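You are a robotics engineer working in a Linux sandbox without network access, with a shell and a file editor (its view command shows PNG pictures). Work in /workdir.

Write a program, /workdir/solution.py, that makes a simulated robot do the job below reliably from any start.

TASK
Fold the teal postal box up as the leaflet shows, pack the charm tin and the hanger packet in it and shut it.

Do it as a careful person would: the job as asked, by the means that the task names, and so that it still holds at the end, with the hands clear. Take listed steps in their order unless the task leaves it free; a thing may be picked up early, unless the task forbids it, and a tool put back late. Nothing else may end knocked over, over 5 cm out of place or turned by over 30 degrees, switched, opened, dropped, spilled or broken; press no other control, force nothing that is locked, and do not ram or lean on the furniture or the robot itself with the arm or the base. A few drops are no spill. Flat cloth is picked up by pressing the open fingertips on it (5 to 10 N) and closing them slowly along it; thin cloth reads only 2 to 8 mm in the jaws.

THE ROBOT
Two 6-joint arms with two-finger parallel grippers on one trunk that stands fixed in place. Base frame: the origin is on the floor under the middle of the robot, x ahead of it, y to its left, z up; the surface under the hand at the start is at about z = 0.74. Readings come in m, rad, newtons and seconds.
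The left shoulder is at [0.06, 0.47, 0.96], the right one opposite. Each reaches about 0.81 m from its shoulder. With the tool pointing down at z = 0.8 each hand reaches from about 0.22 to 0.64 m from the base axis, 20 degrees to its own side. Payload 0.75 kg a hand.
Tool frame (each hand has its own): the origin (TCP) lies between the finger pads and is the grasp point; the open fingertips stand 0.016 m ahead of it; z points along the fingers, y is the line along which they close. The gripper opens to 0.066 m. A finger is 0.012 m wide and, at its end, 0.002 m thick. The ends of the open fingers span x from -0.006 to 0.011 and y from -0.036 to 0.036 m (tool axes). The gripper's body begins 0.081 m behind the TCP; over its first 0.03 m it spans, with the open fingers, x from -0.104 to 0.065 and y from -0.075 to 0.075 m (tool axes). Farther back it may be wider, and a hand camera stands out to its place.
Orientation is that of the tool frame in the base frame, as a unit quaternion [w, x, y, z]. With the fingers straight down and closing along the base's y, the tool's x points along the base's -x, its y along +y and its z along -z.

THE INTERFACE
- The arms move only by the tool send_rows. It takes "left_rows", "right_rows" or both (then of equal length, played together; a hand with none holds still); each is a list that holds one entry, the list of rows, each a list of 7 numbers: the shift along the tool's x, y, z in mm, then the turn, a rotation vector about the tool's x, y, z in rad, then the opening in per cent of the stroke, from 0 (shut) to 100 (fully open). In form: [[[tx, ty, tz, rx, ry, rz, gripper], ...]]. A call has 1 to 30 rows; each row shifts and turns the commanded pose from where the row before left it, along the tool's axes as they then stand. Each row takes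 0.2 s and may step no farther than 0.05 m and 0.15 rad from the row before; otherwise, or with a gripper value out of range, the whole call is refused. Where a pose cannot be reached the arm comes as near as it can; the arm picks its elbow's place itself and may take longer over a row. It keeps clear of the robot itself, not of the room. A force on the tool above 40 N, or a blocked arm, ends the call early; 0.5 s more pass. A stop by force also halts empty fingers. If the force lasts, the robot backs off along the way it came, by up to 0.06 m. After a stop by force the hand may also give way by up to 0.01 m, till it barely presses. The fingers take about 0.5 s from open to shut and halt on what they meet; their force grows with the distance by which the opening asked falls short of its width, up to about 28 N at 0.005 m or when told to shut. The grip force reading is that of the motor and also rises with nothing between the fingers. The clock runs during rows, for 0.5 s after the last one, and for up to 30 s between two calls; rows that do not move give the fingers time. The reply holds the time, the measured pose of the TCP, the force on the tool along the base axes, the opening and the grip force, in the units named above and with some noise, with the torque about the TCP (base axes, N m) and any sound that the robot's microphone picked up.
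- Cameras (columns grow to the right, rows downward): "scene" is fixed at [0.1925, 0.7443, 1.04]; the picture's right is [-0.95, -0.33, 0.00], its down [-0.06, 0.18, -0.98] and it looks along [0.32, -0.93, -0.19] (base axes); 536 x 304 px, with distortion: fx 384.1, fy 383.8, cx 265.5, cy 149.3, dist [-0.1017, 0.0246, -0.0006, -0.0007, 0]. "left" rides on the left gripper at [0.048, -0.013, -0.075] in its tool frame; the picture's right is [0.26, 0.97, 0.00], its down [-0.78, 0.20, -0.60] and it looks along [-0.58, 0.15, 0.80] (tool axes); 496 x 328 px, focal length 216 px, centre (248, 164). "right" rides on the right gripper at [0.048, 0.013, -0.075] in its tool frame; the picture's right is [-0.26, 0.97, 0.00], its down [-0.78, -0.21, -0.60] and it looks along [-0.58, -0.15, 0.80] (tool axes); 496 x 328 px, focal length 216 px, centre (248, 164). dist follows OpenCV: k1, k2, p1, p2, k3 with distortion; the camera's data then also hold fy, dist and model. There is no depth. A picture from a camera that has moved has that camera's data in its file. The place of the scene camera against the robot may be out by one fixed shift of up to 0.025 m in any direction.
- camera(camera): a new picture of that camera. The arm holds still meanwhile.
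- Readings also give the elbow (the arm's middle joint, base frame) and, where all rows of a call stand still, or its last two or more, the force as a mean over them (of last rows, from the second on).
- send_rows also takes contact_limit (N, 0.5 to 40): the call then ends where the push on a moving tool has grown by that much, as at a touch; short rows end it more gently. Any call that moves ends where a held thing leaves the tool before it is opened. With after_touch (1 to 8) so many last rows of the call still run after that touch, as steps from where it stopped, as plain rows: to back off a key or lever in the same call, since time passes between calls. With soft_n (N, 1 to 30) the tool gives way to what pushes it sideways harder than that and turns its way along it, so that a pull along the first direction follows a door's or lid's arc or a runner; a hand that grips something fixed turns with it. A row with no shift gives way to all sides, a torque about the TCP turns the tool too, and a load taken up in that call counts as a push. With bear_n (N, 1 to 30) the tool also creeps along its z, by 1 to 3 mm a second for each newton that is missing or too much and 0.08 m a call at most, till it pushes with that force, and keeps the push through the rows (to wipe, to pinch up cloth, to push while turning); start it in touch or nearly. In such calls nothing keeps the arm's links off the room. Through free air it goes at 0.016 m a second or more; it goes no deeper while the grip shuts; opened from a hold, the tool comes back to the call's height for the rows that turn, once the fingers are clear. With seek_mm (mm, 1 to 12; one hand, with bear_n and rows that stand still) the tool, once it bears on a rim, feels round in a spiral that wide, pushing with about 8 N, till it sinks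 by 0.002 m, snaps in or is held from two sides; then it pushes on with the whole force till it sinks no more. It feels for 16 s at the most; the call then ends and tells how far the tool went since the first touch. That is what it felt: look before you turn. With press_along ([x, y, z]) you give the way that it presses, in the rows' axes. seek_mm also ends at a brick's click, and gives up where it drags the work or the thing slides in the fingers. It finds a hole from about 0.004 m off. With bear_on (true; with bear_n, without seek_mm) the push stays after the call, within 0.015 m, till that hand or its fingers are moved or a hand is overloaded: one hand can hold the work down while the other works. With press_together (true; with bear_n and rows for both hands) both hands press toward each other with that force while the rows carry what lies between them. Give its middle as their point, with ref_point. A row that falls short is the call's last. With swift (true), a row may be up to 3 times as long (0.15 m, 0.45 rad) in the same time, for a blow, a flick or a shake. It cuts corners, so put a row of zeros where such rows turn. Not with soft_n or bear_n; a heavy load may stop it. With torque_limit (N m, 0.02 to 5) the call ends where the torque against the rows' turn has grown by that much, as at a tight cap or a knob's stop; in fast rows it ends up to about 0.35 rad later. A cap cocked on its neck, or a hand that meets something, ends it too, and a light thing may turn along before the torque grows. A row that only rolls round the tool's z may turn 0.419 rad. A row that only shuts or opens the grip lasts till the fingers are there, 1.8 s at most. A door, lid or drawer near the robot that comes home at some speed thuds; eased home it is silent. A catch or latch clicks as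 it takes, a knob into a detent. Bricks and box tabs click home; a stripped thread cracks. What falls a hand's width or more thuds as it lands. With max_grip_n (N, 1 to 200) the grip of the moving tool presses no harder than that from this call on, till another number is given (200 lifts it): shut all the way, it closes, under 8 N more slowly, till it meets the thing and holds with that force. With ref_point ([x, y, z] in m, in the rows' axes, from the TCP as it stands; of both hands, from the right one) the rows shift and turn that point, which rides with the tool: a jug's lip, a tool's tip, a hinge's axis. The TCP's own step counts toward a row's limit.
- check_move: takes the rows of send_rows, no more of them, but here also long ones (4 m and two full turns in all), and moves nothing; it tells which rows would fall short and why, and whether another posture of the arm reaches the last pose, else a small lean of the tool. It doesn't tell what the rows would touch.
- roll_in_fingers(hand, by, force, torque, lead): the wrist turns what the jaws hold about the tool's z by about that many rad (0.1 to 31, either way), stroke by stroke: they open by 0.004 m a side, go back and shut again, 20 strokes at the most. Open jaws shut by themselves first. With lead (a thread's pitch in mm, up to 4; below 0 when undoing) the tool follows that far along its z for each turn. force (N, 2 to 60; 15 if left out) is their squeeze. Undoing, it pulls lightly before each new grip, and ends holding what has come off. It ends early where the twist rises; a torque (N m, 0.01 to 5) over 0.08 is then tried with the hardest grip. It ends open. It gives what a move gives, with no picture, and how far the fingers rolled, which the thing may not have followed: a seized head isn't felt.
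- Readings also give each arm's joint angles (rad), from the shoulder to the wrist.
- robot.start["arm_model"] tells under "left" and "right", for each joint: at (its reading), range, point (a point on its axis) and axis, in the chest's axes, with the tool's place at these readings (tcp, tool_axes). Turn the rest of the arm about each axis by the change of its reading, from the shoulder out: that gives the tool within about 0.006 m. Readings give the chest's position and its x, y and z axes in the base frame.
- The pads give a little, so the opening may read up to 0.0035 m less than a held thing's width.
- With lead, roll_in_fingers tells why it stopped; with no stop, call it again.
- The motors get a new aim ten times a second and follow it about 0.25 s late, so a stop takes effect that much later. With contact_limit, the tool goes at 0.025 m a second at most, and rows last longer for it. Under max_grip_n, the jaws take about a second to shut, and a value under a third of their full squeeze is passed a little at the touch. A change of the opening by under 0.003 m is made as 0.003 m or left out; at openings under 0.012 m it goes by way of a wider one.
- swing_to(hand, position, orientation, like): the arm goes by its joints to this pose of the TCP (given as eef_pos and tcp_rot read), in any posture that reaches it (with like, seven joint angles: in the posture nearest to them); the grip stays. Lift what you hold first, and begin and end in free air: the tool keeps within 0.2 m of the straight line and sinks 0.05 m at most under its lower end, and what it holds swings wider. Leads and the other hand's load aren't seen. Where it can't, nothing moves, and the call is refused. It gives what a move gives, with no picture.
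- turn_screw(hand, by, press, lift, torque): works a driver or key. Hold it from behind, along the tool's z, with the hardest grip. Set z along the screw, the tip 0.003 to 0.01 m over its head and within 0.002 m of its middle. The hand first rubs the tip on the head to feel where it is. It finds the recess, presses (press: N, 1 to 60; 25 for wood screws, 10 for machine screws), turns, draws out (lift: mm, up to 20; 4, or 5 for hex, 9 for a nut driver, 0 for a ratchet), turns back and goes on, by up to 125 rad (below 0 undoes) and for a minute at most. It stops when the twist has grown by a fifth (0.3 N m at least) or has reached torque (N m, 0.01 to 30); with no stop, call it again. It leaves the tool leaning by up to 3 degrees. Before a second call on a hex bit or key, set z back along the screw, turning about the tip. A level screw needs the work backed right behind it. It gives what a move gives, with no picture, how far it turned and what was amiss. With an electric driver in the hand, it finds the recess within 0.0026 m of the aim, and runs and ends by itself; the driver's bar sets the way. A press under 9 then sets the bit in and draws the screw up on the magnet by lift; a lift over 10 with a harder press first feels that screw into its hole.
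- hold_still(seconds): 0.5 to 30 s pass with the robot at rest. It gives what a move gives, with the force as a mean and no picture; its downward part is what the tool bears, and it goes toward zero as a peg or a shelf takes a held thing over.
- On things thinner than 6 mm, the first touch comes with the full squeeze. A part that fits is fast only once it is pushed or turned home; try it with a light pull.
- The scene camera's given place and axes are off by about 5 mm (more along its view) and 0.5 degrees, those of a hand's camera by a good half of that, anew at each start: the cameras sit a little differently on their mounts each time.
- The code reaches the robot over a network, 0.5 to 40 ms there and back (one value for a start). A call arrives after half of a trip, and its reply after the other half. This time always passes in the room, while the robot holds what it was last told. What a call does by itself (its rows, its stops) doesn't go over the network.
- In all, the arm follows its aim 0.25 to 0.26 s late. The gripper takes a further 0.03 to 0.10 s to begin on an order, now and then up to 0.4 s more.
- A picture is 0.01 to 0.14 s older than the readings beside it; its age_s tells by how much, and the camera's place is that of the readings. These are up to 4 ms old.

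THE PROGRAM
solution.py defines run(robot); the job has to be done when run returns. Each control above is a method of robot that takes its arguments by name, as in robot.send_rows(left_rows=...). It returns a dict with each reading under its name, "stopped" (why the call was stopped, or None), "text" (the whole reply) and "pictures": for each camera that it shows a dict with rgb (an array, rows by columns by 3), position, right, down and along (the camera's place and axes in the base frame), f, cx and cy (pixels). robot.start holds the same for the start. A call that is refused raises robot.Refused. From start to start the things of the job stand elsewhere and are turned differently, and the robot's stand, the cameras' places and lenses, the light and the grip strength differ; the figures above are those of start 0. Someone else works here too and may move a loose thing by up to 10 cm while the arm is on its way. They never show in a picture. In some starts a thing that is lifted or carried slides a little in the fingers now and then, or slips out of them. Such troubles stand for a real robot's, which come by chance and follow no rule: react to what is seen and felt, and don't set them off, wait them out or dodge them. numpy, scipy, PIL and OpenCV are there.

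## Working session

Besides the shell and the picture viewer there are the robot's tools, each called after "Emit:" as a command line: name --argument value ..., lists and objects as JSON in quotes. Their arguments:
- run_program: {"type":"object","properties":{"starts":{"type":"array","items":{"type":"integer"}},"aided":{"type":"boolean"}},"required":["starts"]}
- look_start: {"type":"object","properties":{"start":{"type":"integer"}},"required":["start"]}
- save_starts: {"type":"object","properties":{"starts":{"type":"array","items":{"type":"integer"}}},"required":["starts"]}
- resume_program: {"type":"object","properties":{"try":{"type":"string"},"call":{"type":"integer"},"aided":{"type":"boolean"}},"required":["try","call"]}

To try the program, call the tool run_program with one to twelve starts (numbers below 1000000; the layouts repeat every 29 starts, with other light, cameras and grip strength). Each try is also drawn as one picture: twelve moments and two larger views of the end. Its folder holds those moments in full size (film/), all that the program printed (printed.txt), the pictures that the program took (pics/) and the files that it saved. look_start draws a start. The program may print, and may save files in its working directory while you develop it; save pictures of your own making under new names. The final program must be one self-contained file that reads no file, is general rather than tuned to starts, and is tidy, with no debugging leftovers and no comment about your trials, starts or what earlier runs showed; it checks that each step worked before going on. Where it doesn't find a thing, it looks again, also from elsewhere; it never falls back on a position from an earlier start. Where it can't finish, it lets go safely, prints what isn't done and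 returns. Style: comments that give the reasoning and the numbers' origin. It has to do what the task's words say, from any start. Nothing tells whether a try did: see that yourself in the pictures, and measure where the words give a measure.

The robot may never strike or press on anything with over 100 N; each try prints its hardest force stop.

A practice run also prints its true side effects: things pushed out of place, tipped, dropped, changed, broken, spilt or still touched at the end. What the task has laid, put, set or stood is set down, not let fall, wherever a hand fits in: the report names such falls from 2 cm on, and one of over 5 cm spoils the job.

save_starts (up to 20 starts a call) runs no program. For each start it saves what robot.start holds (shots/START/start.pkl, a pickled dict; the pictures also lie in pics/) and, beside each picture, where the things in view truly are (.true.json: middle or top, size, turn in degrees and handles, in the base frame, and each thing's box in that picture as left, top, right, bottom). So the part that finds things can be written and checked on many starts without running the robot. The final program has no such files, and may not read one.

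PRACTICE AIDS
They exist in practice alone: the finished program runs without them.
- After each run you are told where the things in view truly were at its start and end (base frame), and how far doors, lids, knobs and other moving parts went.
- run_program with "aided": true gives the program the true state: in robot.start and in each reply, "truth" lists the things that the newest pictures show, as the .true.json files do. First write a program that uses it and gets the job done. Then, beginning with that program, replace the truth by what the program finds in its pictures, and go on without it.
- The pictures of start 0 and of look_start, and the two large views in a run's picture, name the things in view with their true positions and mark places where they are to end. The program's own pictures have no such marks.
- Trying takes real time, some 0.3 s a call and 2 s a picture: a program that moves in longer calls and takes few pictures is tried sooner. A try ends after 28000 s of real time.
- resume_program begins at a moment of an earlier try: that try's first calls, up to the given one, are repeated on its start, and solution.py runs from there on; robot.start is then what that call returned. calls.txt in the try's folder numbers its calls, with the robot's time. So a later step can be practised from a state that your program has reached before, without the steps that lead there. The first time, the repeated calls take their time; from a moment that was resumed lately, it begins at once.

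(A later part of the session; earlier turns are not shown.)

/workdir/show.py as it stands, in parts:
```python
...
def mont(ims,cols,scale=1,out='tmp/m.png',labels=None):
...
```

View /workdir/tmp/a.png

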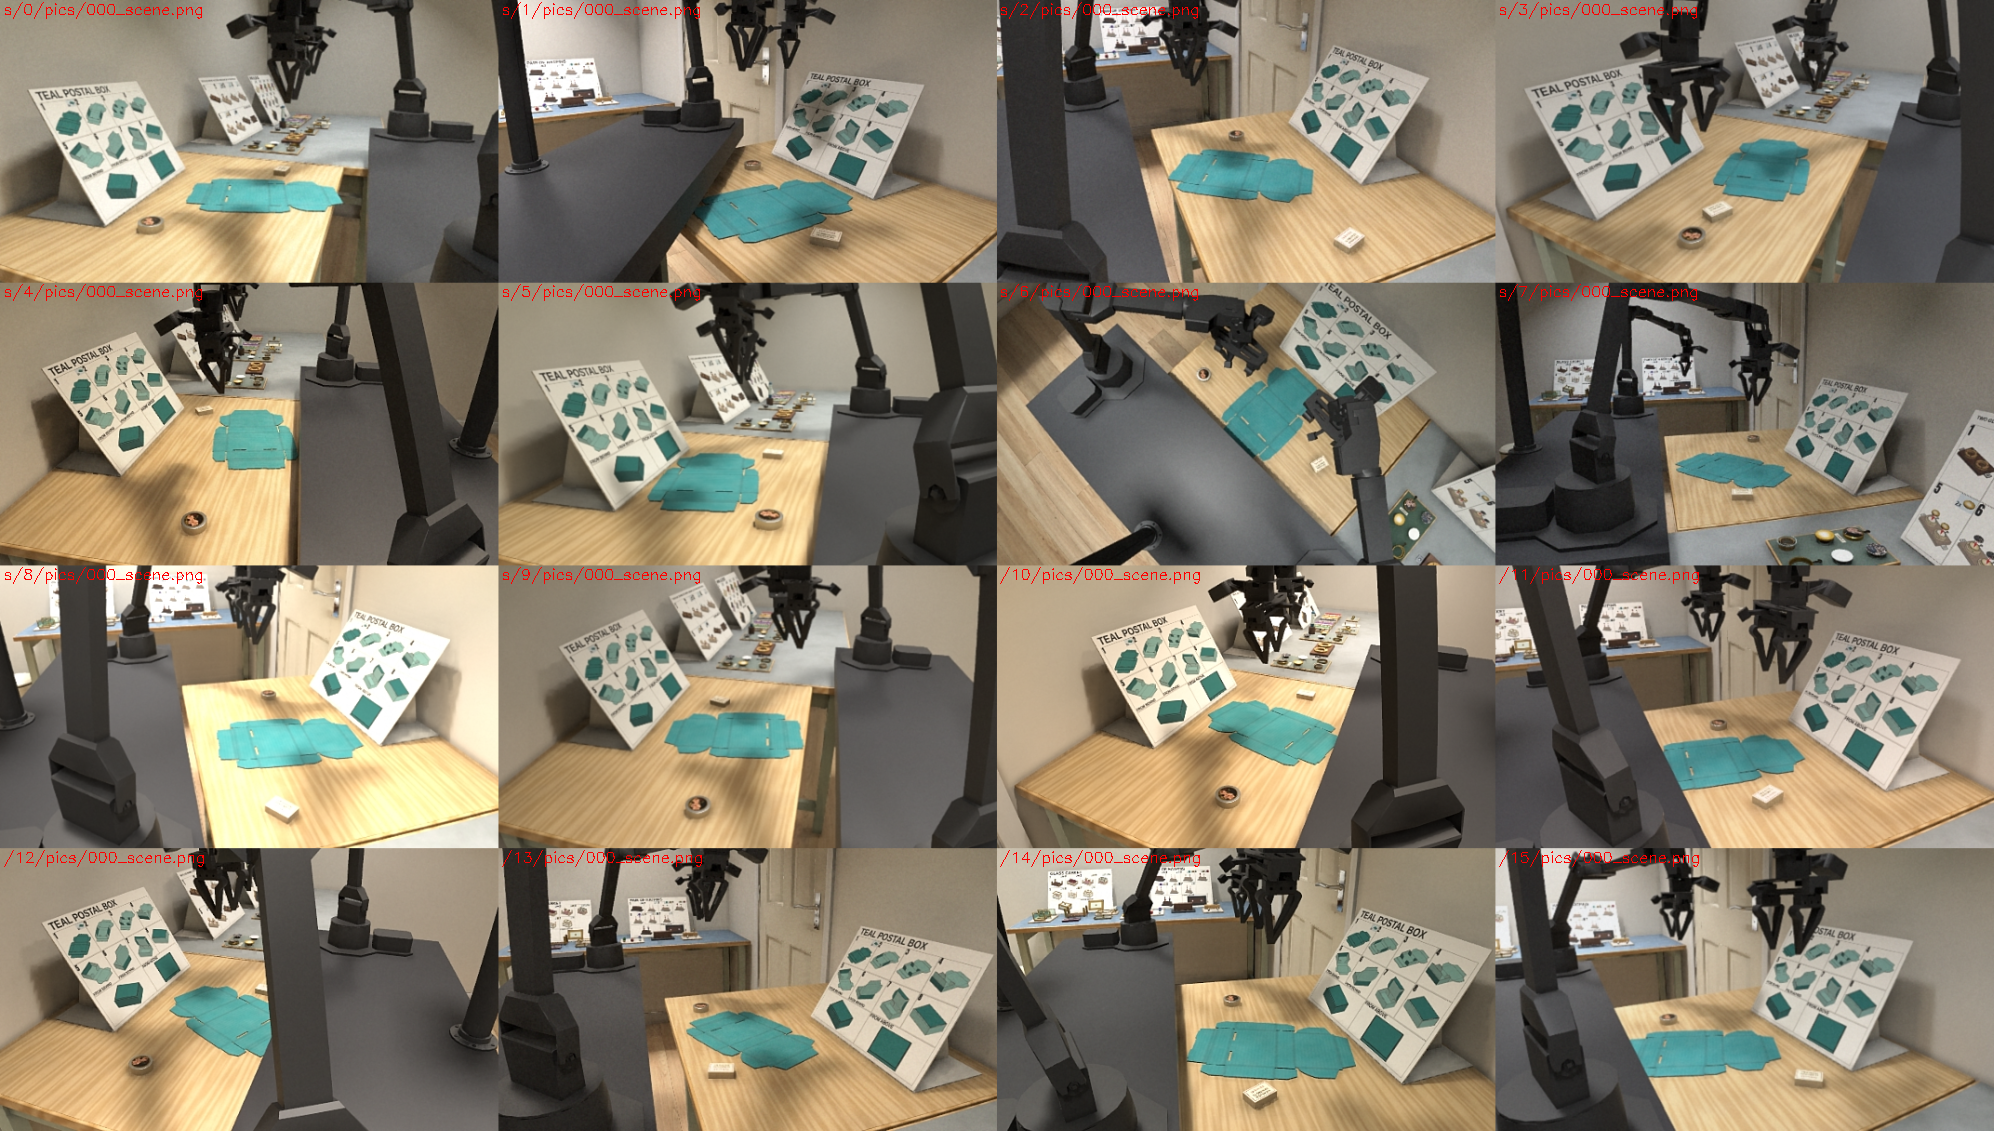

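View /workdir/tmp/m.png

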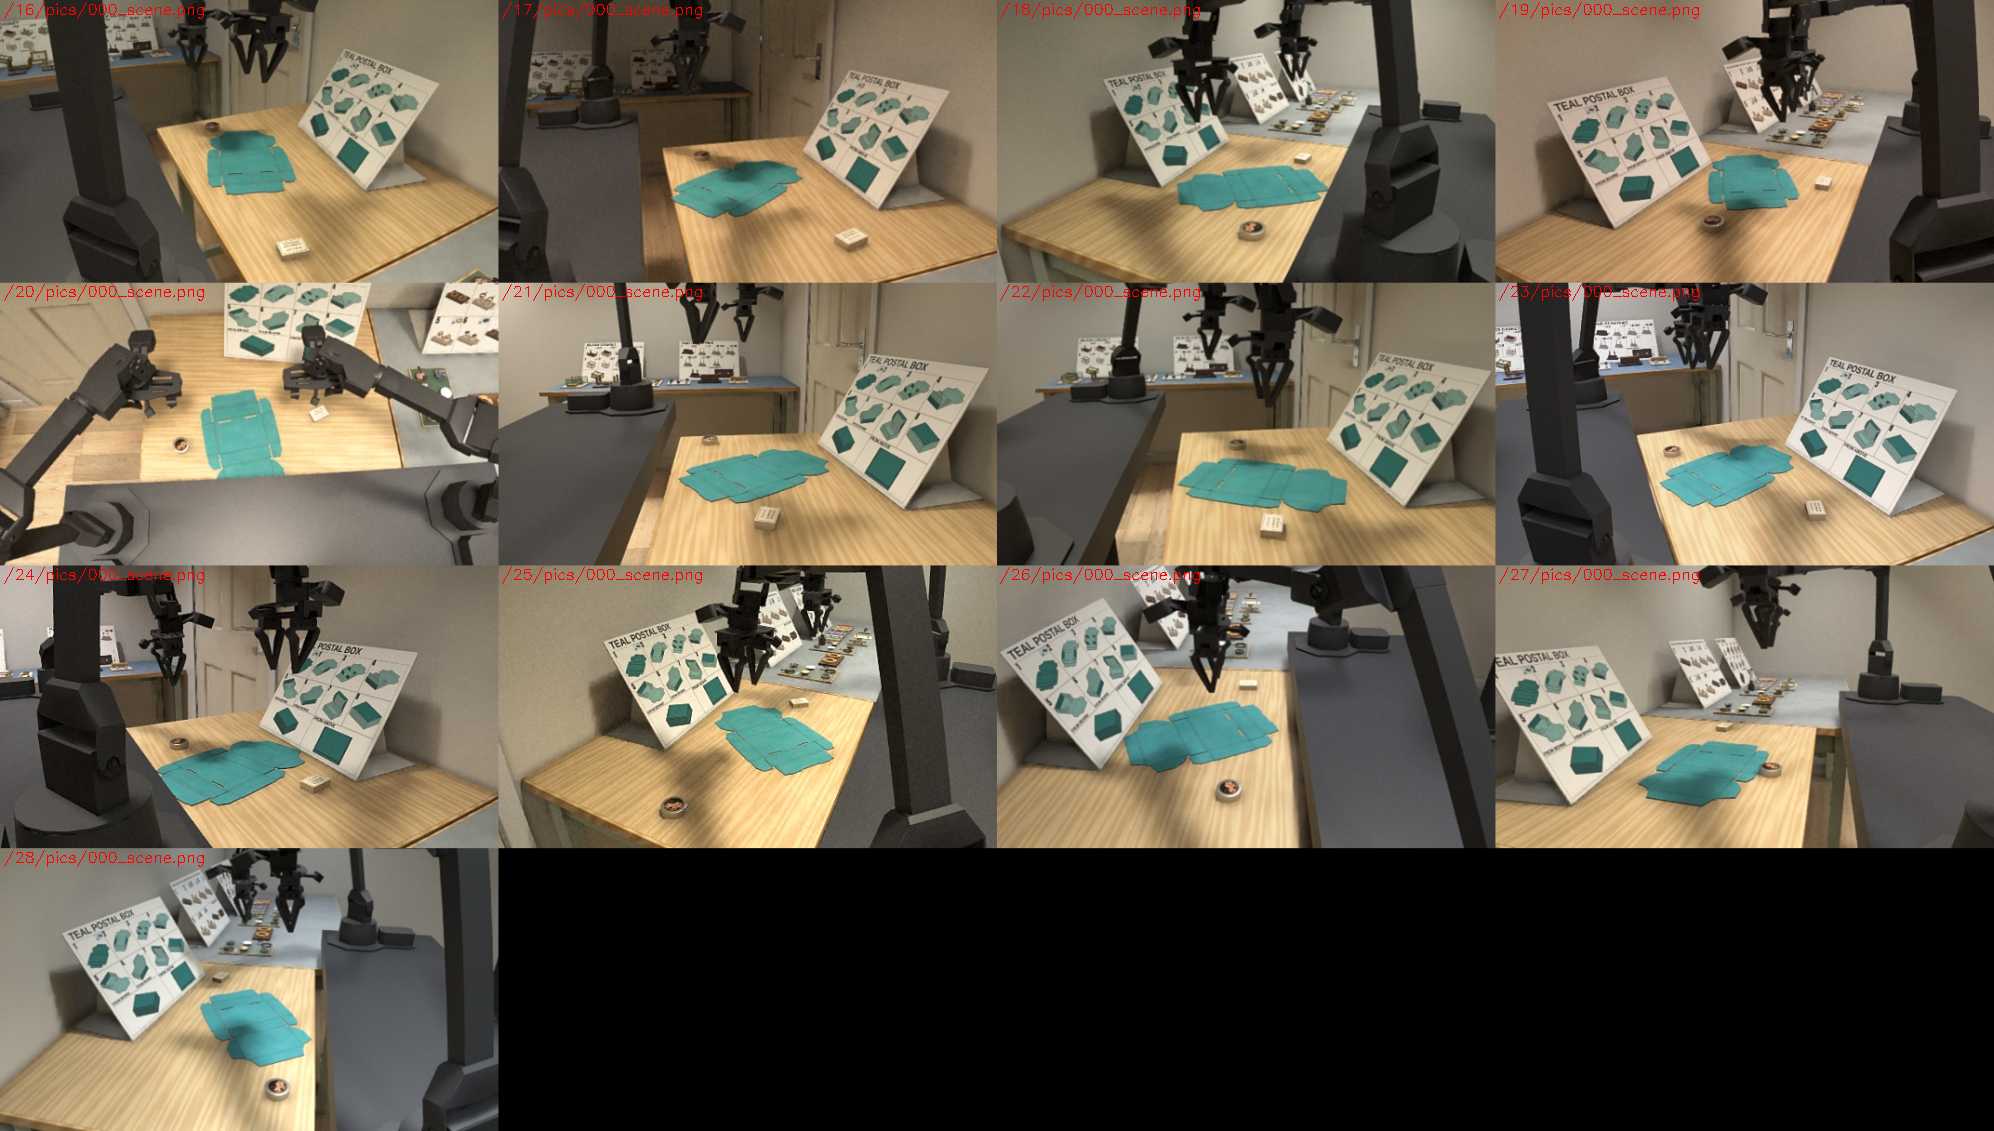

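```bash
cd /workdir; cat > solution.py <<'E'
import numpy as np, pickle, time
from scipy.spatial.transform import Rotation as Rot
def quat2R(q): return Rot.from_quat([q[1],q[2],q[3],q[0]]).as_matrix()
def R2quat(R):
    q=Rot.from_matrix(R).as_quat(); return [float(q[3]),float(q[0]),float(q[1]),float(q[2])]
DOWN=np.diag([-1.,1,-1])
def rz(a): return Rot.from_euler('z',a,degrees=True).as_matrix()
def ry(a): return Rot.from_euler('y',a,degrees=True).as_matrix()
def run(robot):
    st={'r':robot.start}
    def pose(h): return np.array(st['r'][h+'_eef_pos']),quat2R(st['r'][h+'_tcp_rot'])
    def move(h,p,R,g=100):
        p0,R0=pose(h)
        rv=Rot.from_matrix(R0.T@R).as_rotvec()
        n=int(max(np.linalg.norm(p-p0)/0.03,np.linalg.norm(rv)/0.12))+1
        rows=[];Rc=R0
        for i in range(n):
            rows.append([*(Rc.T@(p-p0)/n*1000),*(rv/n),g]);Rc=Rc@Rot.from_rotvec(rv/n).as_matrix()
        rows=[[float(x) for x in r] for r in rows]
        t=time.time()
        st['r']=robot.send_rows(**{h+'_rows':[rows]})
        print('MOVE',h,p,n,time.time()-t);print(st['r']['text']);print(st['r'].keys(),list(st['r']['pictures']))
    print([a for a in dir(robot) if a[0]!='_'])
    print(robot.start['truth'])
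    move('left',np.array([0.3,0.3,1.0]),DOWN)
    move('right',np.array([0.43,-0.04,0.98]),ry(25)@DOWN)
    t=time.time();r=robot.camera(camera='right');print(time.time()-t,r['text'])
    move('right',np.array([0.43,-0.04,0.98]),DOWN)
    r=robot.camera(camera='right')
    move('right',np.array([0.50,0.0,0.98]),ry(-40)@DOWN)
    r=robot.camera(camera='right')
    move('right',np.array([0.60,0.0,0.98]),ry(-45)@DOWN)
    r=robot.camera(camera='right')
    move('right',np.array([0.60,0.1,0.98]),ry(-45)@DOWN)
    r=robot.camera(camera='right')
    move('right',np.array([0.40,-0.04,0.90]),ry(0)@DOWN,0)
    r=robot.camera(camera='right')
    for i in range(3):
        r=robot.send_rows(right_rows=[[[0,0,0,0,0,0,0]]]);print(r['text'])
    print(robot.check_move(right_rows=[[[0,0,-900,0,0,0,0]]]))
E
```

```text
(no output)
```

Emit:
run_program --starts '[0]' --aided true

```text
start 0: the program ran to its end; ended at 12 s after 17 calls; force stops 0; side effects: none; picture: runs/003_start0/film.png
truly, at the start (base frame, m): teal postal box middle [0.457, -0.03, 0.741], turned 107.0 degrees; charm tin middle [0.567, 0.22, 0.748], turned -77.0 degrees; teal postal box inside top [0.455, -0.03, 0.743], turned 107.0 degrees; hanger packet middle [0.418, -0.231, 0.748], turned -94.0 degrees; teal postal box right back ear middle [0.359, 0.041, 0.741], turned to 0.0 degrees (shut 90.0, open 0.0); teal postal box right lid wing middle [0.294, 0.011, 0.741], turned to 0.0 degrees (shut 90.0, open 0.0); teal postal box right side middle [0.429, 0.062, 0.741], turned to 0.0 degrees (shut 90.0, open 0.0); teal postal box left lid wing middle [0.343, -0.154, 0.741], turned to 0.0 degrees (shut 90.0, open 0.0); teal postal box lid middle [0.321, -0.071, 0.741], turned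 to -0.0 degrees (shut 90.0, open 0.0); teal postal box lid flap middle [0.259, -0.089, 0.741], turned to 0.0 degrees (shut 90.0, open 0.0); teal postal box left back ear middle [0.415, -0.143, 0.741], turned to 0.0 degrees (shut 90.0, open 0.0); teal postal box right front ear middle [0.501, 0.084, 0.741], turned to -0.0 degrees (shut 90.0, open 0.0); teal postal box back wall middle [0.386, -0.051, 0.741], turned to -0.0 degrees (shut 90.0, open 0.0); teal postal box left side middle [0.485, -0.122, 0.741], turned to 0.0 degrees (shut 90.0, open 0.0); teal postal box front wall middle [0.528, -0.009, 0.741], turned to -0.0 degrees (shut 90.0, open 0.0); teal postal box wall top middle [0.55, -0.002, 0.741], turned to -0.0 degrees (shut 90.0, open 0.0)
truly, at the end (base frame, m): teal postal box middle [0.457, -0.03, 0.741], turned 107.0 degrees; charm tin middle [0.567, 0.22, 0.748], turned -77.0 degrees; teal postal box inside top [0.455, -0.03, 0.743], turned 107.0 degrees; hanger packet middle [0.418, -0.231, 0.748], turned -94.0 degrees; teal postal box back wall middle [0.386, -0.051, 0.741], turned to -0.0 degrees (shut 90.0, open 0.0); teal postal box lid middle [0.321, -0.071, 0.741], turned to -0.0 degrees (shut 90.0, open 0.0); teal postal box right back ear middle [0.359, 0.041, 0.741], turned to 0.0 degrees (shut 90.0, open 0.0); teal postal box left back ear middle [0.415, -0.143, 0.741], turned to 0.0 degrees (shut 90.0, open 0.0); teal postal box right side middle [0.429, 0.062, 0.741], turned to 0.0 degrees (shut 90.0, open 0.0); teal postal box left side middle [0.485, -0.122, 0.741], turned to 0.0 degrees (shut 90.0, open 0.0); teal postal box right lid wing middle [0.294, 0.011, 0.741], turned to 0.0 degrees (shut 90.0, open 0.0); teal postal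 box left lid wing middle [0.343, -0.154, 0.741], turned to 0.0 degrees (shut 90.0, open 0.0); teal postal box front wall middle [0.528, -0.009, 0.741], turned to -0.0 degrees (shut 90.0, open 0.0); teal postal box lid flap middle [0.259, -0.089, 0.741], turned to 0.0 degrees (shut 90.0, open 0.0); teal postal box wall top middle [0.55, -0.002, 0.741], turned to -0.0 degrees (shut 90.0, open 0.0); teal postal box right front ear middle [0.501, 0.084, 0.741], turned to -0.0 degrees (shut 90.0, open 0.0)
truly, parts that move: teal postal box right back ear turns from 90 (shut) to 0 (open) degrees: 0 at the start, 0 to 0 on the way, 0 at the end; teal postal box right lid wing turns from 90 (shut) to 0 (open) degrees: 0 at the start, 0 to 0 on the way, 0 at the end; teal postal box right side turns from 90 (shut) to 0 (open) degrees: 0 at the start, 0 to 0 on the way, 0 at the end; teal postal box left lid wing turns from 90 (shut) to 0 (open) degrees: 0 at the start, 0 to 0 on the way, 0 at the end; teal postal box lid turns from 90 (shut) to 0 (open) degrees: -0 at the start, -0 to -0 on the way, -0 at the end; teal postal box lid flap turns from 90 (shut) to 0 (open) degrees: 0 at the start, 0 to 0 on the way, 0 at the end; teal postal box left back ear turns from 90 (shut) to 0 (open) degrees: 0 at the start, 0 to 0 on the way, 0 at the end; teal postal box right front ear turns from 90 (shut) to 0 (open) degrees: -0 at the start, -0 to -0 on the way, -0 at the end
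back wall', 'centre': [0.386, -0.051, 0.741], 'moves': 'turns', 'axis': [-0.29, 0.96, 0.0], 'pivot': [0.405, -0.045, 0.741], 'now': -0.0, 'shut_open': [90.0, 0.0]}, {'name': 'teal postal box lid', 'centre': [0.321, -0.071, 0.741], 'moves': 'turns', 'axis': [-0.29, 0.96, 0.0], 'pivot': [0.368, -0.057, 0.741], 'now': -0.0, 'shut_open': [90.0, 0.0]}, {'name': 'teal postal box right back ear', 'centre': [0.359, 0.041, 0.741], 'handles': [[0.345, 0.032, 0.741]], 'moves': 'turns', 'axis': [-0.29, 0.96, 0.0], 'pivot': [0.381, 0.048, 0.741], 'now': 0.0, 'shut_open': [90.0, 0.0]}, {'name': 'teal postal box left back ear', 'centre': [0.415, -0.143, 0.741], 'handles': [[0.397, -0.14, 0.741]], 'moves': 'turns', 'axis': [-0.29, 0.96, 0.0], 'pivot': [0.436, -0.137, 0.741], 'now': 0.0, 'shut_open': [90.0, 0.0]}, {'name': 'teal postal box right side', 'centre': [0.429, 0.062, 0.741], 'moves': 'turns', 'axis': [0.96, 0.29, 0.0], 'pivot': [0.435, 0.043, 0.741], 'now': 0.0, 'shut_open': [90.0, 0.0]}, {'name': 'teal postal box left side', 'centre': [0.485, -0.122, 0.741], 'moves': 'turns', 'axis': [-0.96, -0.29, 0.0], 'pivot': [0.479, -0.103, 0.741], 'now': 0.0, 'shut_open': [90.0, 0.0]}, {'name': 'teal postal box right lid wing', 'centre': [0.294, 0.011, 0.741], 'handles': [[0.283, 0.017, 0.741]], 'moves': 'turns', 'axis': [0.96, 0.29, 0.0], 'pivot': [0.3, -0.002, 0.741], 'now': 0.0, 'shut_open': [90.0, 0.0]}, {'name': 'teal postal box left lid wing', 'centre': [0.343, -0.154, 0.741], 'handles': [[0.338, -0.165, 0.741]], 'moves': 'turns', 'axis': [-0.96, -0.29, 0.0], 'pivot': [0.341, -0.14, 0.741], 'now': 0.0, 'shut_open': [90.0, 0.0]}, {'name': 'teal postal box front wall', 'centre': [0.528, -0.009, 0.741], 'moves': 'turns', 'axis': [0.29, -0.96, 0.0], 'pivot': [0.509, -0.014, 0.741], 'now':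 -0.0, 'shut_open': [90.0, 0.0]}, {'name': 'teal postal box lid flap', 'centre': [0.259, -0.089, 0.741], 'handles': [[0.252, -0.091, 0.741]], 'moves': 'turns', 'axis': [-0.29, 0.96, 0.0], 'pivot': [0.274, -0.085, 0.741], 'now': 0.0, 'shut_open': [90.0, 0.0]}, {'name': 'teal postal box wall top', 'centre': [0.55, -0.002, 0.741], 'moves': 'turns', 'axis': [0.29, -0.96, 0.0], 'pivot': [0.546, -0.003, 0.741], 'now': -0.0, 'shut_open': [90.0, 0.0]}, {'name': 'teal postal box right front ear', 'centre': [0.501, 0.084, 0.741], 'handles': [[0.52, 0.085, 0.741]], 'moves': 'turns', 'axis': [0.29, -0.96, 0.0], 'pivot': [0.478, 0.077, 0.741], 'now': -0.0, 'shut_open': [90.0, 0.0]}], 'pictures': {}}
```

```bash
cd /workdir; ls runs runs/003_start0 runs/003_start0/*/; cat runs/003_start0/calls.txt | cut -c1-200; grep -v "^\[{\|^{'" runs/003_start0/printed.txt | grep -v "^left\|^chest\|elbow\|torque" | cut -c1-400 | head -120; tail -1 runs/003_start0/printed.txt | cut -c1-1200
```

```text
runs:
003_start0

runs/003_start0:
calls.txt
film
film.png
pics
printed.txt
solution.py

runs/003_start0/film/:
00_0s.png
01_0s.png
02_6s.png
03_6s.png
04_6s.png
05_6s.png
06_12s.png
07_12s.png
08_12s.png
09_12s.png
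10_12s.png
11_12s.png

runs/003_start0/pics/:
000_left.json
000_left.png
000_right.json
000_right.png
000_scene.json
000_scene.png
003_right.json
003_right.png
005_right.json
005_right.png
008_right.json
008_right.png
010_right.json
010_right.png
012_right.json
012_right.png
014_right.json
014_right.png
1 1.7 s send_rows
2 3.2 s send_rows
3 3.2 s camera
4 4.3 s send_rows
5 4.4 s camera
6 6.3 s send_rows
7 6.3 s camera
8 7.4 s send_rows
9 7.4 s camera
10 8.2 s send_rows
11 8.2 s camera
12 10.2 s send_rows
13 10.2 s camera
14 10.9 s send_rows
15 11.6 s send_rows
16 12.4 s send_rows
17 12.4 s check_move
['Refused', 'start']
MOVE left [0.3 0.3 1. ] 6 0.7540891170501709
time_s: 1.7
right_eef_pos: [0.3293, -0.1261, 1.0461]
right_tcp_rot: [-0.004, -0.003, 1.0, -0.006]
right_force: [0.6, 1.1, 0.2]
right_grip_width: 0.066
right_grasp_force: 0.1
right_joint angles: [0.906, 0.281, 0.0, 1.243, 0.0, 1.634, 0.901]
MOVE right [ 0.43 -0.04  0.98] 5 0.6475062370300293
time_s: 3.2
right_eef_pos: [0.3917, -0.0714, 1.0059]
right_tcp_rot: [-0.136, 0.002, 0.991, -0.003]
right_force: [-11.6, -11.0, -3.7]
right_grip_width: 0.066
right_grasp_force: 0.0
right_joint angles: [0.805, 0.897, 0.0, 0.344, 0.22, 2.086, 0.899]
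right hand out of reach, approached as far as the arm can: row 4 (row 4: joint 5 at its end (1 is at the shoulder); short by 0.027 m and 0.087 rad)
right joints allow a turn about the tool's z of: [2.094, -3.84]
0.39043474197387695 taken
MOVE right [ 0.43 -0.04  0.98] 3 0.5208804607391357
time_s: 4.3
right_eef_pos: [0.4173, -0.0517, 0.9859]
right_tcp_rot: [-0.048, -0.001, 0.999, 0.0]
right_force: [0.3, 0.9, -1.6]
right_grip_width: 0.066
right_grasp_force: 0.0
right_joint angles: [0.838, 0.991, 0.0, 0.204, 0.08, 2.011, 0.866]
right hand out of reach, approached as far as the arm can: row 3 (row 3: the arm is stretched; short by 0.02 m and 0.087 rad)
right joints allow a turn about the tool's z of: [2.094, -3.84]
MOVE right [0.5  0.   0.98] 7 0.8630342483520508
time_s: 6.3
right_eef_pos: [0.499, -0.0006, 0.9756]
right_tcp_rot: [0.338, -0.002, 0.941, -0.004]
right_force: [5.0, 7.6, 1.1]
right_grip_width: 0.066
right_grasp_force: 0.1
right_joint angles: [0.984, 0.853, 0.0, 0.66, -0.592, 1.265, 1.058]
right joints allow a turn about the tool's z of: [1.92, -4.014]
MOVE right [0.6  0.   0.98] 4 0.49197864532470703
time_s: 7.4
right_eef_pos: [0.5381, -0.0034, 0.9823]
right_tcp_rot: [0.357, 0.0, 0.934, -0.001]
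right_force: [-5.7, -8.2, -0.3]
right_grip_width: 0.066
right_grasp_force: 0.0
right_joint angles: [0.934, 1.049, 0.0, 0.278, -0.581, 1.367, 0.922]
right hand out of reach, approached as far as the arm can: row 2 (row 2: the arm is stretched; short by 0.012 m and 0.017 rad)
right joints allow a turn about the tool's z of: [2.094, -4.014]
MOVE right [0.6  0.1  0.98] 5 0.34268760681152344
time_s: 8.2
right_eef_pos: [0.5388, -0.0026, 0.9863]
right_tcp_rot: [0.361, 0.002, 0.933, 0.003]
right_force: [-5.3, -7.6, 1.0]
right_grip_width: 0.066
right_grasp_force: 0.0
right_joint angles: [0.934, 1.049, 0.0, 0.265, -0.581, 1.368, 0.922]
right hand out of reach, approached as far as the arm can: row 1 (row 1: the arm is stretched; short by 0.024 m and 0.017 rad)
right joints allow a turn about the tool's z of: [2.094, -4.014]
MOVE right [ 0.4  -0.04  0.9 ] 7 0.862555980682373
time_s: 10.2
right_eef_pos: [0.3995, -0.0392, 0.887]
right_tcp_rot: [-0.001, -0.002, 1.0, -0.01]
right_force: [13.8, 17.9, -1.5]
right_grip_width: 0.0
right_grasp_force: 22.5
right_joint angles: [0.908, 0.791, 0.0, 0.922, -0.012, 1.449, 0.904]
right joints allow a turn about the tool's z of: [2.094, -3.84]
time_s: 10.9
right_eef_pos: [0.3986, -0.0392, 0.8872]
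right_tcp_rot: [-0.002, -0.002, 1.0, -0.01]
right_force: [12.8, 17.6, -2.5]
right_mean force: [13.53, 17.94, -2.06]
right_grip_width: 0.0
right_grasp_force: 22.3
right_joint angles: [0.908, 0.789, 0.0, 0.922, -0.01, 1.45, 0.904]
right joints allow a turn about the tool's z of: [2.094, -3.84]
time_s: 11.6
right_eef_pos: [0.3986, -0.0393, 0.8873]
right_tcp_rot: [-0.002, -0.002, 1.0, -0.01]
right_force: [12.7, 16.4, -1.7]
right_mean force: [13.28, 17.18, -2.56]
right_grip_width: 0.0
right_grasp_force: 22.2
right_joint angles: [0.908, 0.789, 0.0, 0.923, -0.009, 1.45, 0.904]
right joints allow a turn about the tool's z of: [2.094, -3.84]
time_s: 12.4
right_eef_pos: [0.3986, -0.0393, 0.8875]
right_tcp_rot: [-0.002, -0.002, 1.0, -0.01]
right_force: [12.5, 17.1, -2.7]
right_mean force: [12.65, 16.68, -2.06]
right_grip_width: 0.0
right_grasp_force: 21.7
right_joint angles: [0.908, 0.789, 0.0, 0.923, -0.009, 1.45, 0.904]
right joints allow a turn about the tool's z of: [2.094, -3.84]
{'stopped': None, 'text': 'right hand would fall short: row 1 (row 1: the arm is stretched; short by 0.78 m and 0.0 rad; no clear posture reaches the last pose from here)', 'right hand would fall short': 'row 1 (row 1: the arm is stretched; short by 0.78 m and 0.0 rad; no clear posture reaches the last pose from here)', 'truth': [{'name': 'teal postal box', 'centre': [0.457, -0.03, 0.741], 'size': [0.153, 0.108, 0.003], 'yaw': 107.0, 'tilt': 0, 'foot_top_z': [0.74, 0.743]}, {'name': 'charm tin', 'centre': [0.567, 0.22, 0.748], 'size': [0.05, 0.05, 0.017], 'yaw': -77.0, 'tilt': 0, 'foot_top_z': [0.74, 0.757]}, {'name': 'teal postal box inside', 'top': [0.455, -0.03, 0.743], 'size': [0.126, 0.071], 'yaw': 107.0}, {'name': 'hanger packet', 'centre': [0.418, -0.231, 0.748], 'size': [0.053, 0.036, 0.017],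 'yaw': -94.0, 'tilt': 0, 'foot_top_z': [0.74, 0.757]}, {'name': 'teal postal box back wall', 'centre': [0.386, -0.051, 0.741], 'moves': 'turns', 'axis': [-0.29, 0.96, 0.0], 'pivot': [0.405, -0.045, 0.741], 'now': -0.0, 'shut_open': [90.0, 0.0]}, {'name': 'teal postal box lid', 'centre': [0.321, -0.071, 0.741], 'moves': 'turns', 'axis': [-0.29, 0.96, 0.0], 'pivot': [0.368, -0.057, 0.741
```

```bash
cd /workdir; python3 - <<'E'
import cv2,show
P='runs/003_start0/pics/'
show.mont([cv2.rotate(cv2.imread(P+f'{k}_right.png'),cv2.ROTATE_180) for k in ['003','005','008','014']],2,2)
i=cv2.rotate(cv2.imread(P+'010_right.png'),cv2.ROTATE_180)
show.mont([i],1,3,'tmp/a.png')
E
```

```text
(no output)
```

View /workdir/tmp/m.png

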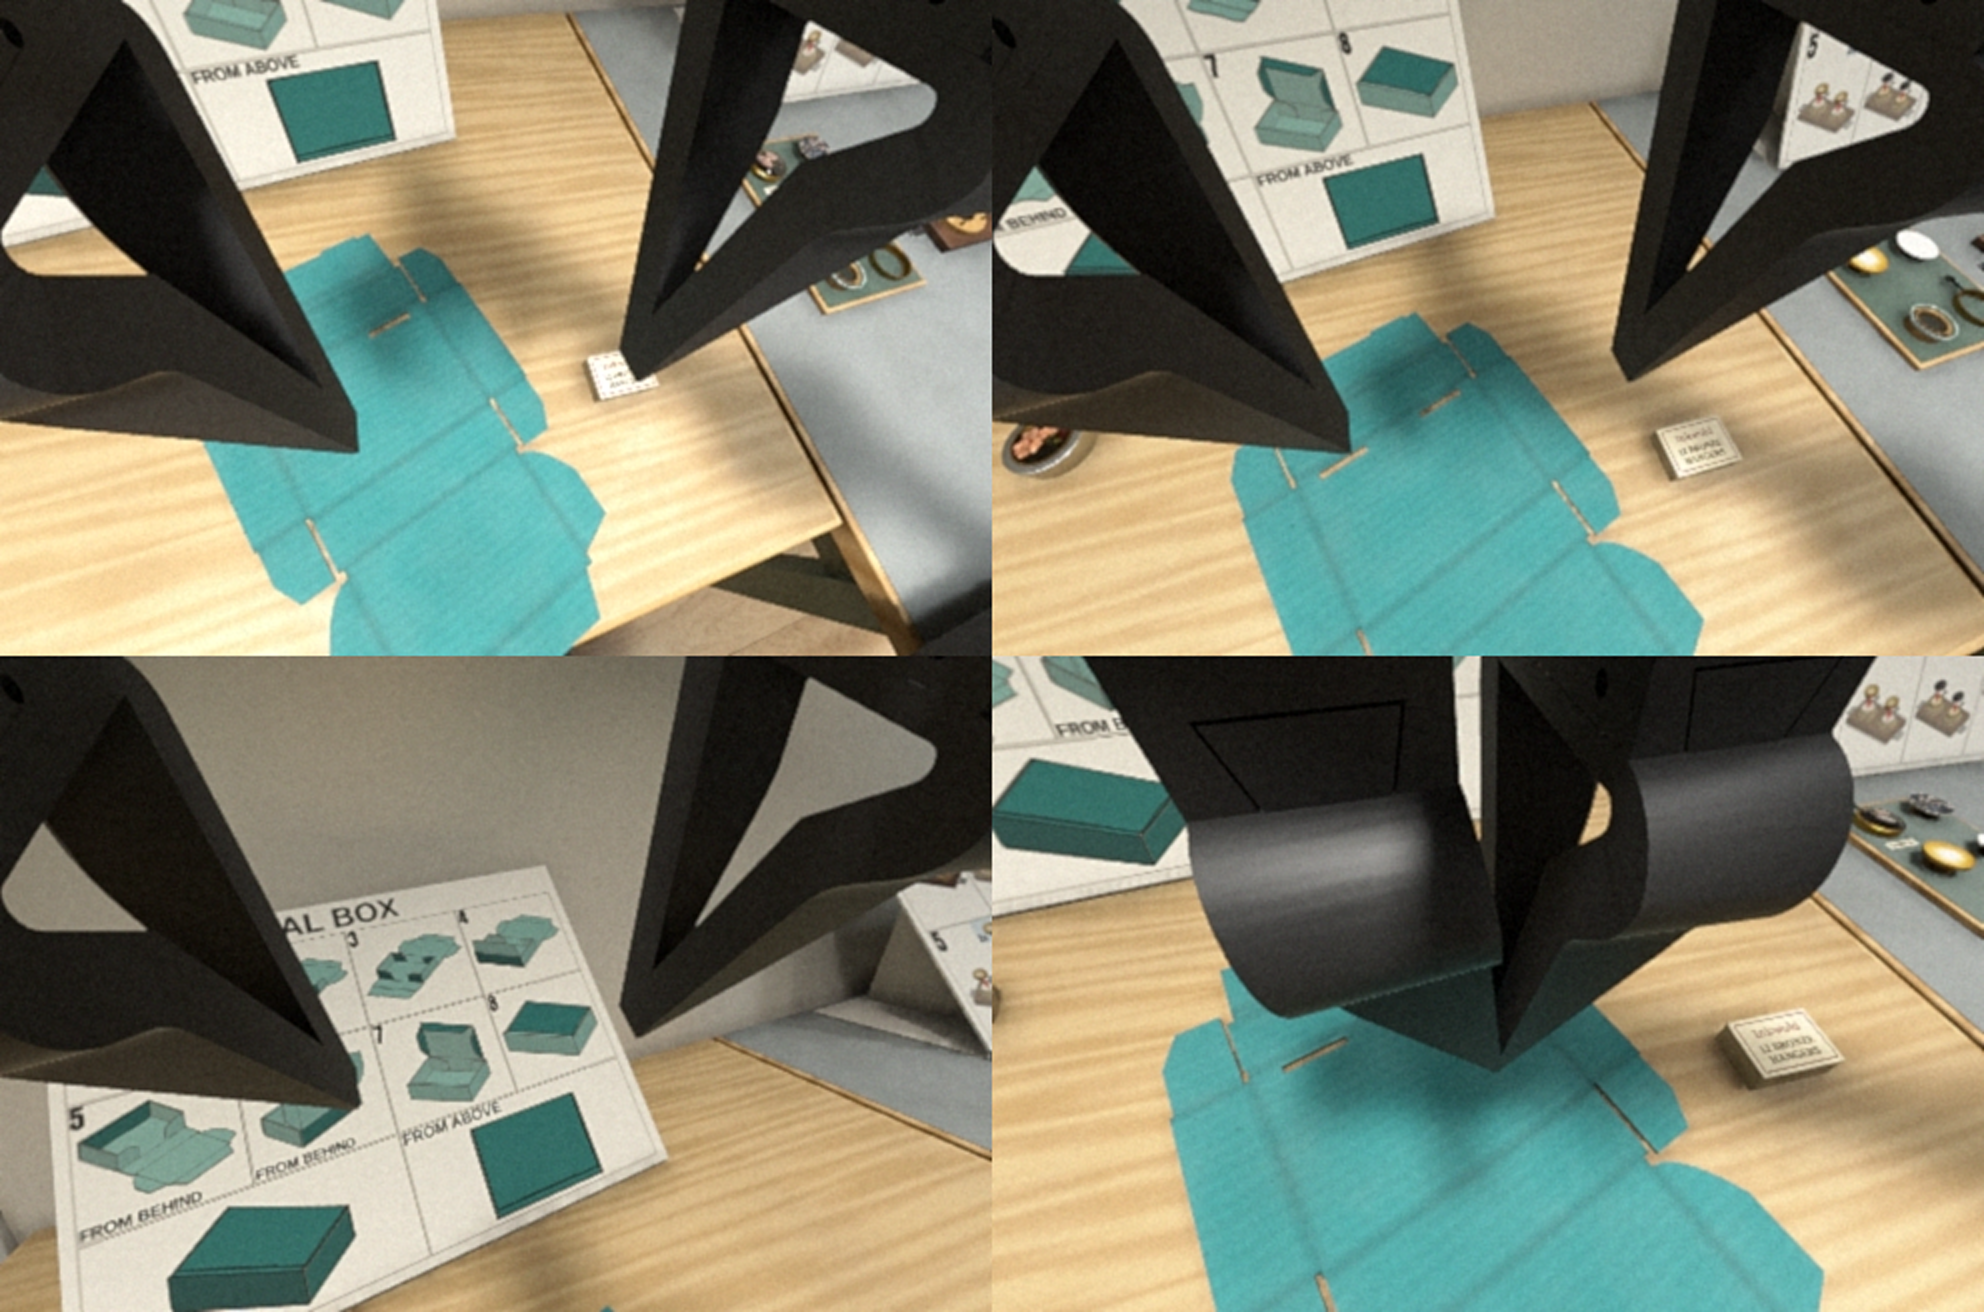

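```bash
cd /workdir; python3 - <<'E'
s=open('solution.py').read()
i=s.index("    print([a for a in dir")
s=s[:i].replace("        print('MOVE',h,p,n,time.time()-t);print(st['r']['text']);print(st['r'].keys(),list(st['r']['pictures']))\n","        print(p,pose(h)[0],st['r']['stopped'])\n")+'''
    u=np.array([np.cos(np.radians(-50)),np.sin(np.radians(-50)),0])
    v=np.array([-u[1],u[0],0])
    c=np.array([0.496,0.39,0.873])
    for up,back,pit in [(0.16,0.06,-45),(0.07,0.11,-45)]:
      for k in ([0.15,0.05,-0.05,-0.14] if up>0.1 else [-0.14,-0.05,0.05,0.15]):
        move('left',c+k*u-back*v+np.array([0,0,up]),rz(40)@ry(pit)@DOWN)
        robot.camera(camera='left')
'''
open('solution.py','w').write(s)
E
```

```text
(no output)
```

Emit:
run_program --starts '[1]'

```text
start 1: the program ran to its end; ended at 12 s after 16 calls; force stops 0; side effects: none; picture: runs/004_start1/film.png
truly, at the start (base frame, m): teal postal box middle [0.303, 0.085, 0.741], turned -52.0 degrees; charm tin middle [0.246, 0.348, 0.748], turned 166.0 degrees; teal postal box inside top [0.304, 0.086, 0.743], turned -52.0 degrees; hanger packet middle [0.436, -0.032, 0.748], turned -14.0 degrees; box leaflet middle [0.496, 0.39, 0.873], turned -50.0 degrees; teal postal box left lid wing middle [0.364, 0.241, 0.741], turned to 0.0 degrees (shut 90.0, open 0.0); teal postal box right front ear middle [0.302, -0.037, 0.741], turned to -0.0 degrees (shut 90.0, open 0.0); teal postal box front wall middle [0.244, 0.039, 0.741], turned to -0.0 degrees (shut 90.0, open 0.0); teal postal box left back ear middle [0.302, 0.205, 0.741], turned to 0.0 degrees (shut 90.0, open 0.0); teal postal box wall top middle [0.226, 0.025, 0.741], turned to -0.0 degrees (shut 90.0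, open 0.0); teal postal box right side middle [0.362, 0.009, 0.741], turned to 0.0 degrees (shut 90.0, open 0.0); teal postal box inner wall middle [0.209, 0.012, 0.741], turned to 0.0 degrees (shut 90.0, open 0.0); teal postal box lid flap middle [0.466, 0.211, 0.741], turned to 0.0 degrees (shut 90.0, open 0.0); teal postal box lid middle [0.415, 0.172, 0.741], turned to -0.0 degrees (shut 90.0, open 0.0); teal postal box right back ear middle [0.419, 0.054, 0.741], turned to 0.0 degrees (shut 90.0, open 0.0); teal postal box left side middle [0.244, 0.161, 0.741], turned to 0.0 degrees (shut 90.0, open 0.0)
truly, at the end (base frame, m): teal postal box middle [0.303, 0.085, 0.741], turned -52.0 degrees; charm tin middle [0.246, 0.348, 0.748], turned 166.0 degrees; teal postal box inside top [0.304, 0.086, 0.743], turned -52.0 degrees; hanger packet middle [0.436, -0.032, 0.748], turned -14.0 degrees; teal postal box lid flap middle [0.466, 0.211, 0.741], turned to 0.0 degrees (shut 90.0, open 0.0); box leaflet middle [0.496, 0.39, 0.873], turned -50.0 degrees; teal postal box lid middle [0.415, 0.172, 0.741], turned to -0.0 degrees (shut 90.0, open 0.0); teal postal box right lid wing middle [0.47, 0.105, 0.741], turned to 0.0 degrees (shut 90.0, open 0.0); teal postal box left lid wing middle [0.364, 0.241, 0.741], turned to 0.0 degrees (shut 90.0, open 0.0); teal postal box back wall middle [0.361, 0.13, 0.741], turned to -0.0 degrees (shut 90.0, open 0.0); teal postal box right back ear middle [0.419, 0.054, 0.741], turned to 0.0 degrees (shut 90.0, open 0.0); teal postal box left back ear middle [0.302, 0.205, 0.741], turned to 0.0 degrees (shut 90.0, open 0.0); teal postal box right side middle [0.362, 0.009, 0.741], turned to 0.0 degrees (shut 90.0, open 0.0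); teal postal box right front ear middle [0.302, -0.037, 0.741], turned to -0.0 degrees (shut 90.0, open 0.0); teal postal box front wall middle [0.244, 0.039, 0.741], turned to -0.0 degrees (shut 90.0, open 0.0); teal postal box wall top middle [0.226, 0.025, 0.741], turned to -0.0 degrees (shut 90.0, open 0.0)
truly, parts that move: teal postal box left lid wing turns from 90 (shut) to 0 (open) degrees: 0 at the start, 0 to 0 on the way, 0 at the end; teal postal box right front ear turns from 90 (shut) to 0 (open) degrees: -0 at the start, -0 to -0 on the way, -0 at the end; teal postal box front wall turns from 90 (shut) to 0 (open) degrees: -0 at the start, -0 to -0 on the way, -0 at the end; teal postal box left back ear turns from 90 (shut) to 0 (open) degrees: 0 at the start, 0 to 0 on the way, 0 at the end; teal postal box wall top turns from 90 (shut) to 0 (open) degrees: -0 at the start, -0 to -0 on the way, -0 at the end; teal postal box right side turns from 90 (shut) to 0 (open) degrees: 0 at the start, 0 to 0 on the way, 0 at the end; teal postal box inner wall turns from 90 (shut) to 0 (open) degrees: 0 at the start, 0 to 0 on the way, 0 at the end; teal postal box lid flap turns from 90 (shut) to 0 (open) degrees: 0 at the start, 0 to 0 on the way, 0 at the end
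[0.54645547 0.23652608 1.033     ] [0.5447 0.2379 1.0341] None
[0.48217671 0.31313052 1.033     ] [0.4854 0.309  1.0247] None
[0.41789795 0.38973497 1.033     ] [0.4188 0.3901 1.0356] None
[0.36004707 0.45867897 1.033     ] [0.3601 0.4602 1.0347] None
[0.32174485 0.42653958 0.943     ] [0.3206 0.4296 0.9487] None
[0.37959573 0.35759559 0.943     ] [0.377  0.3591 0.9366] None
[0.44387449 0.28099114 0.943     ] [0.4431 0.2813 0.9436] None
[0.50815325 0.2043867  0.943     ] [0.5103 0.2042 0.9435] None
```

```bash
cd /workdir; R=$(ls -d runs/*|tail -1); cat $R/printed.txt; python3 - <<E
import cv2,show,glob
fs=sorted(glob.glob('$R/pics/*_left.png'))[1:]
show.mont([cv2.rotate(cv2.imread(f),cv2.ROTATE_180) for f in fs],3,1.33)
E
```

```text
[0.54645547 0.23652608 1.033     ] [0.5447 0.2379 1.0341] None
[0.48217671 0.31313052 1.033     ] [0.4854 0.309  1.0247] None
[0.41789795 0.38973497 1.033     ] [0.4188 0.3901 1.0356] None
[0.36004707 0.45867897 1.033     ] [0.3601 0.4602 1.0347] None
[0.32174485 0.42653958 0.943     ] [0.3206 0.4296 0.9487] None
[0.37959573 0.35759559 0.943     ] [0.377  0.3591 0.9366] None
[0.44387449 0.28099114 0.943     ] [0.4431 0.2813 0.9436] None
[0.50815325 0.2043867  0.943     ] [0.5103 0.2042 0.9435] None
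```

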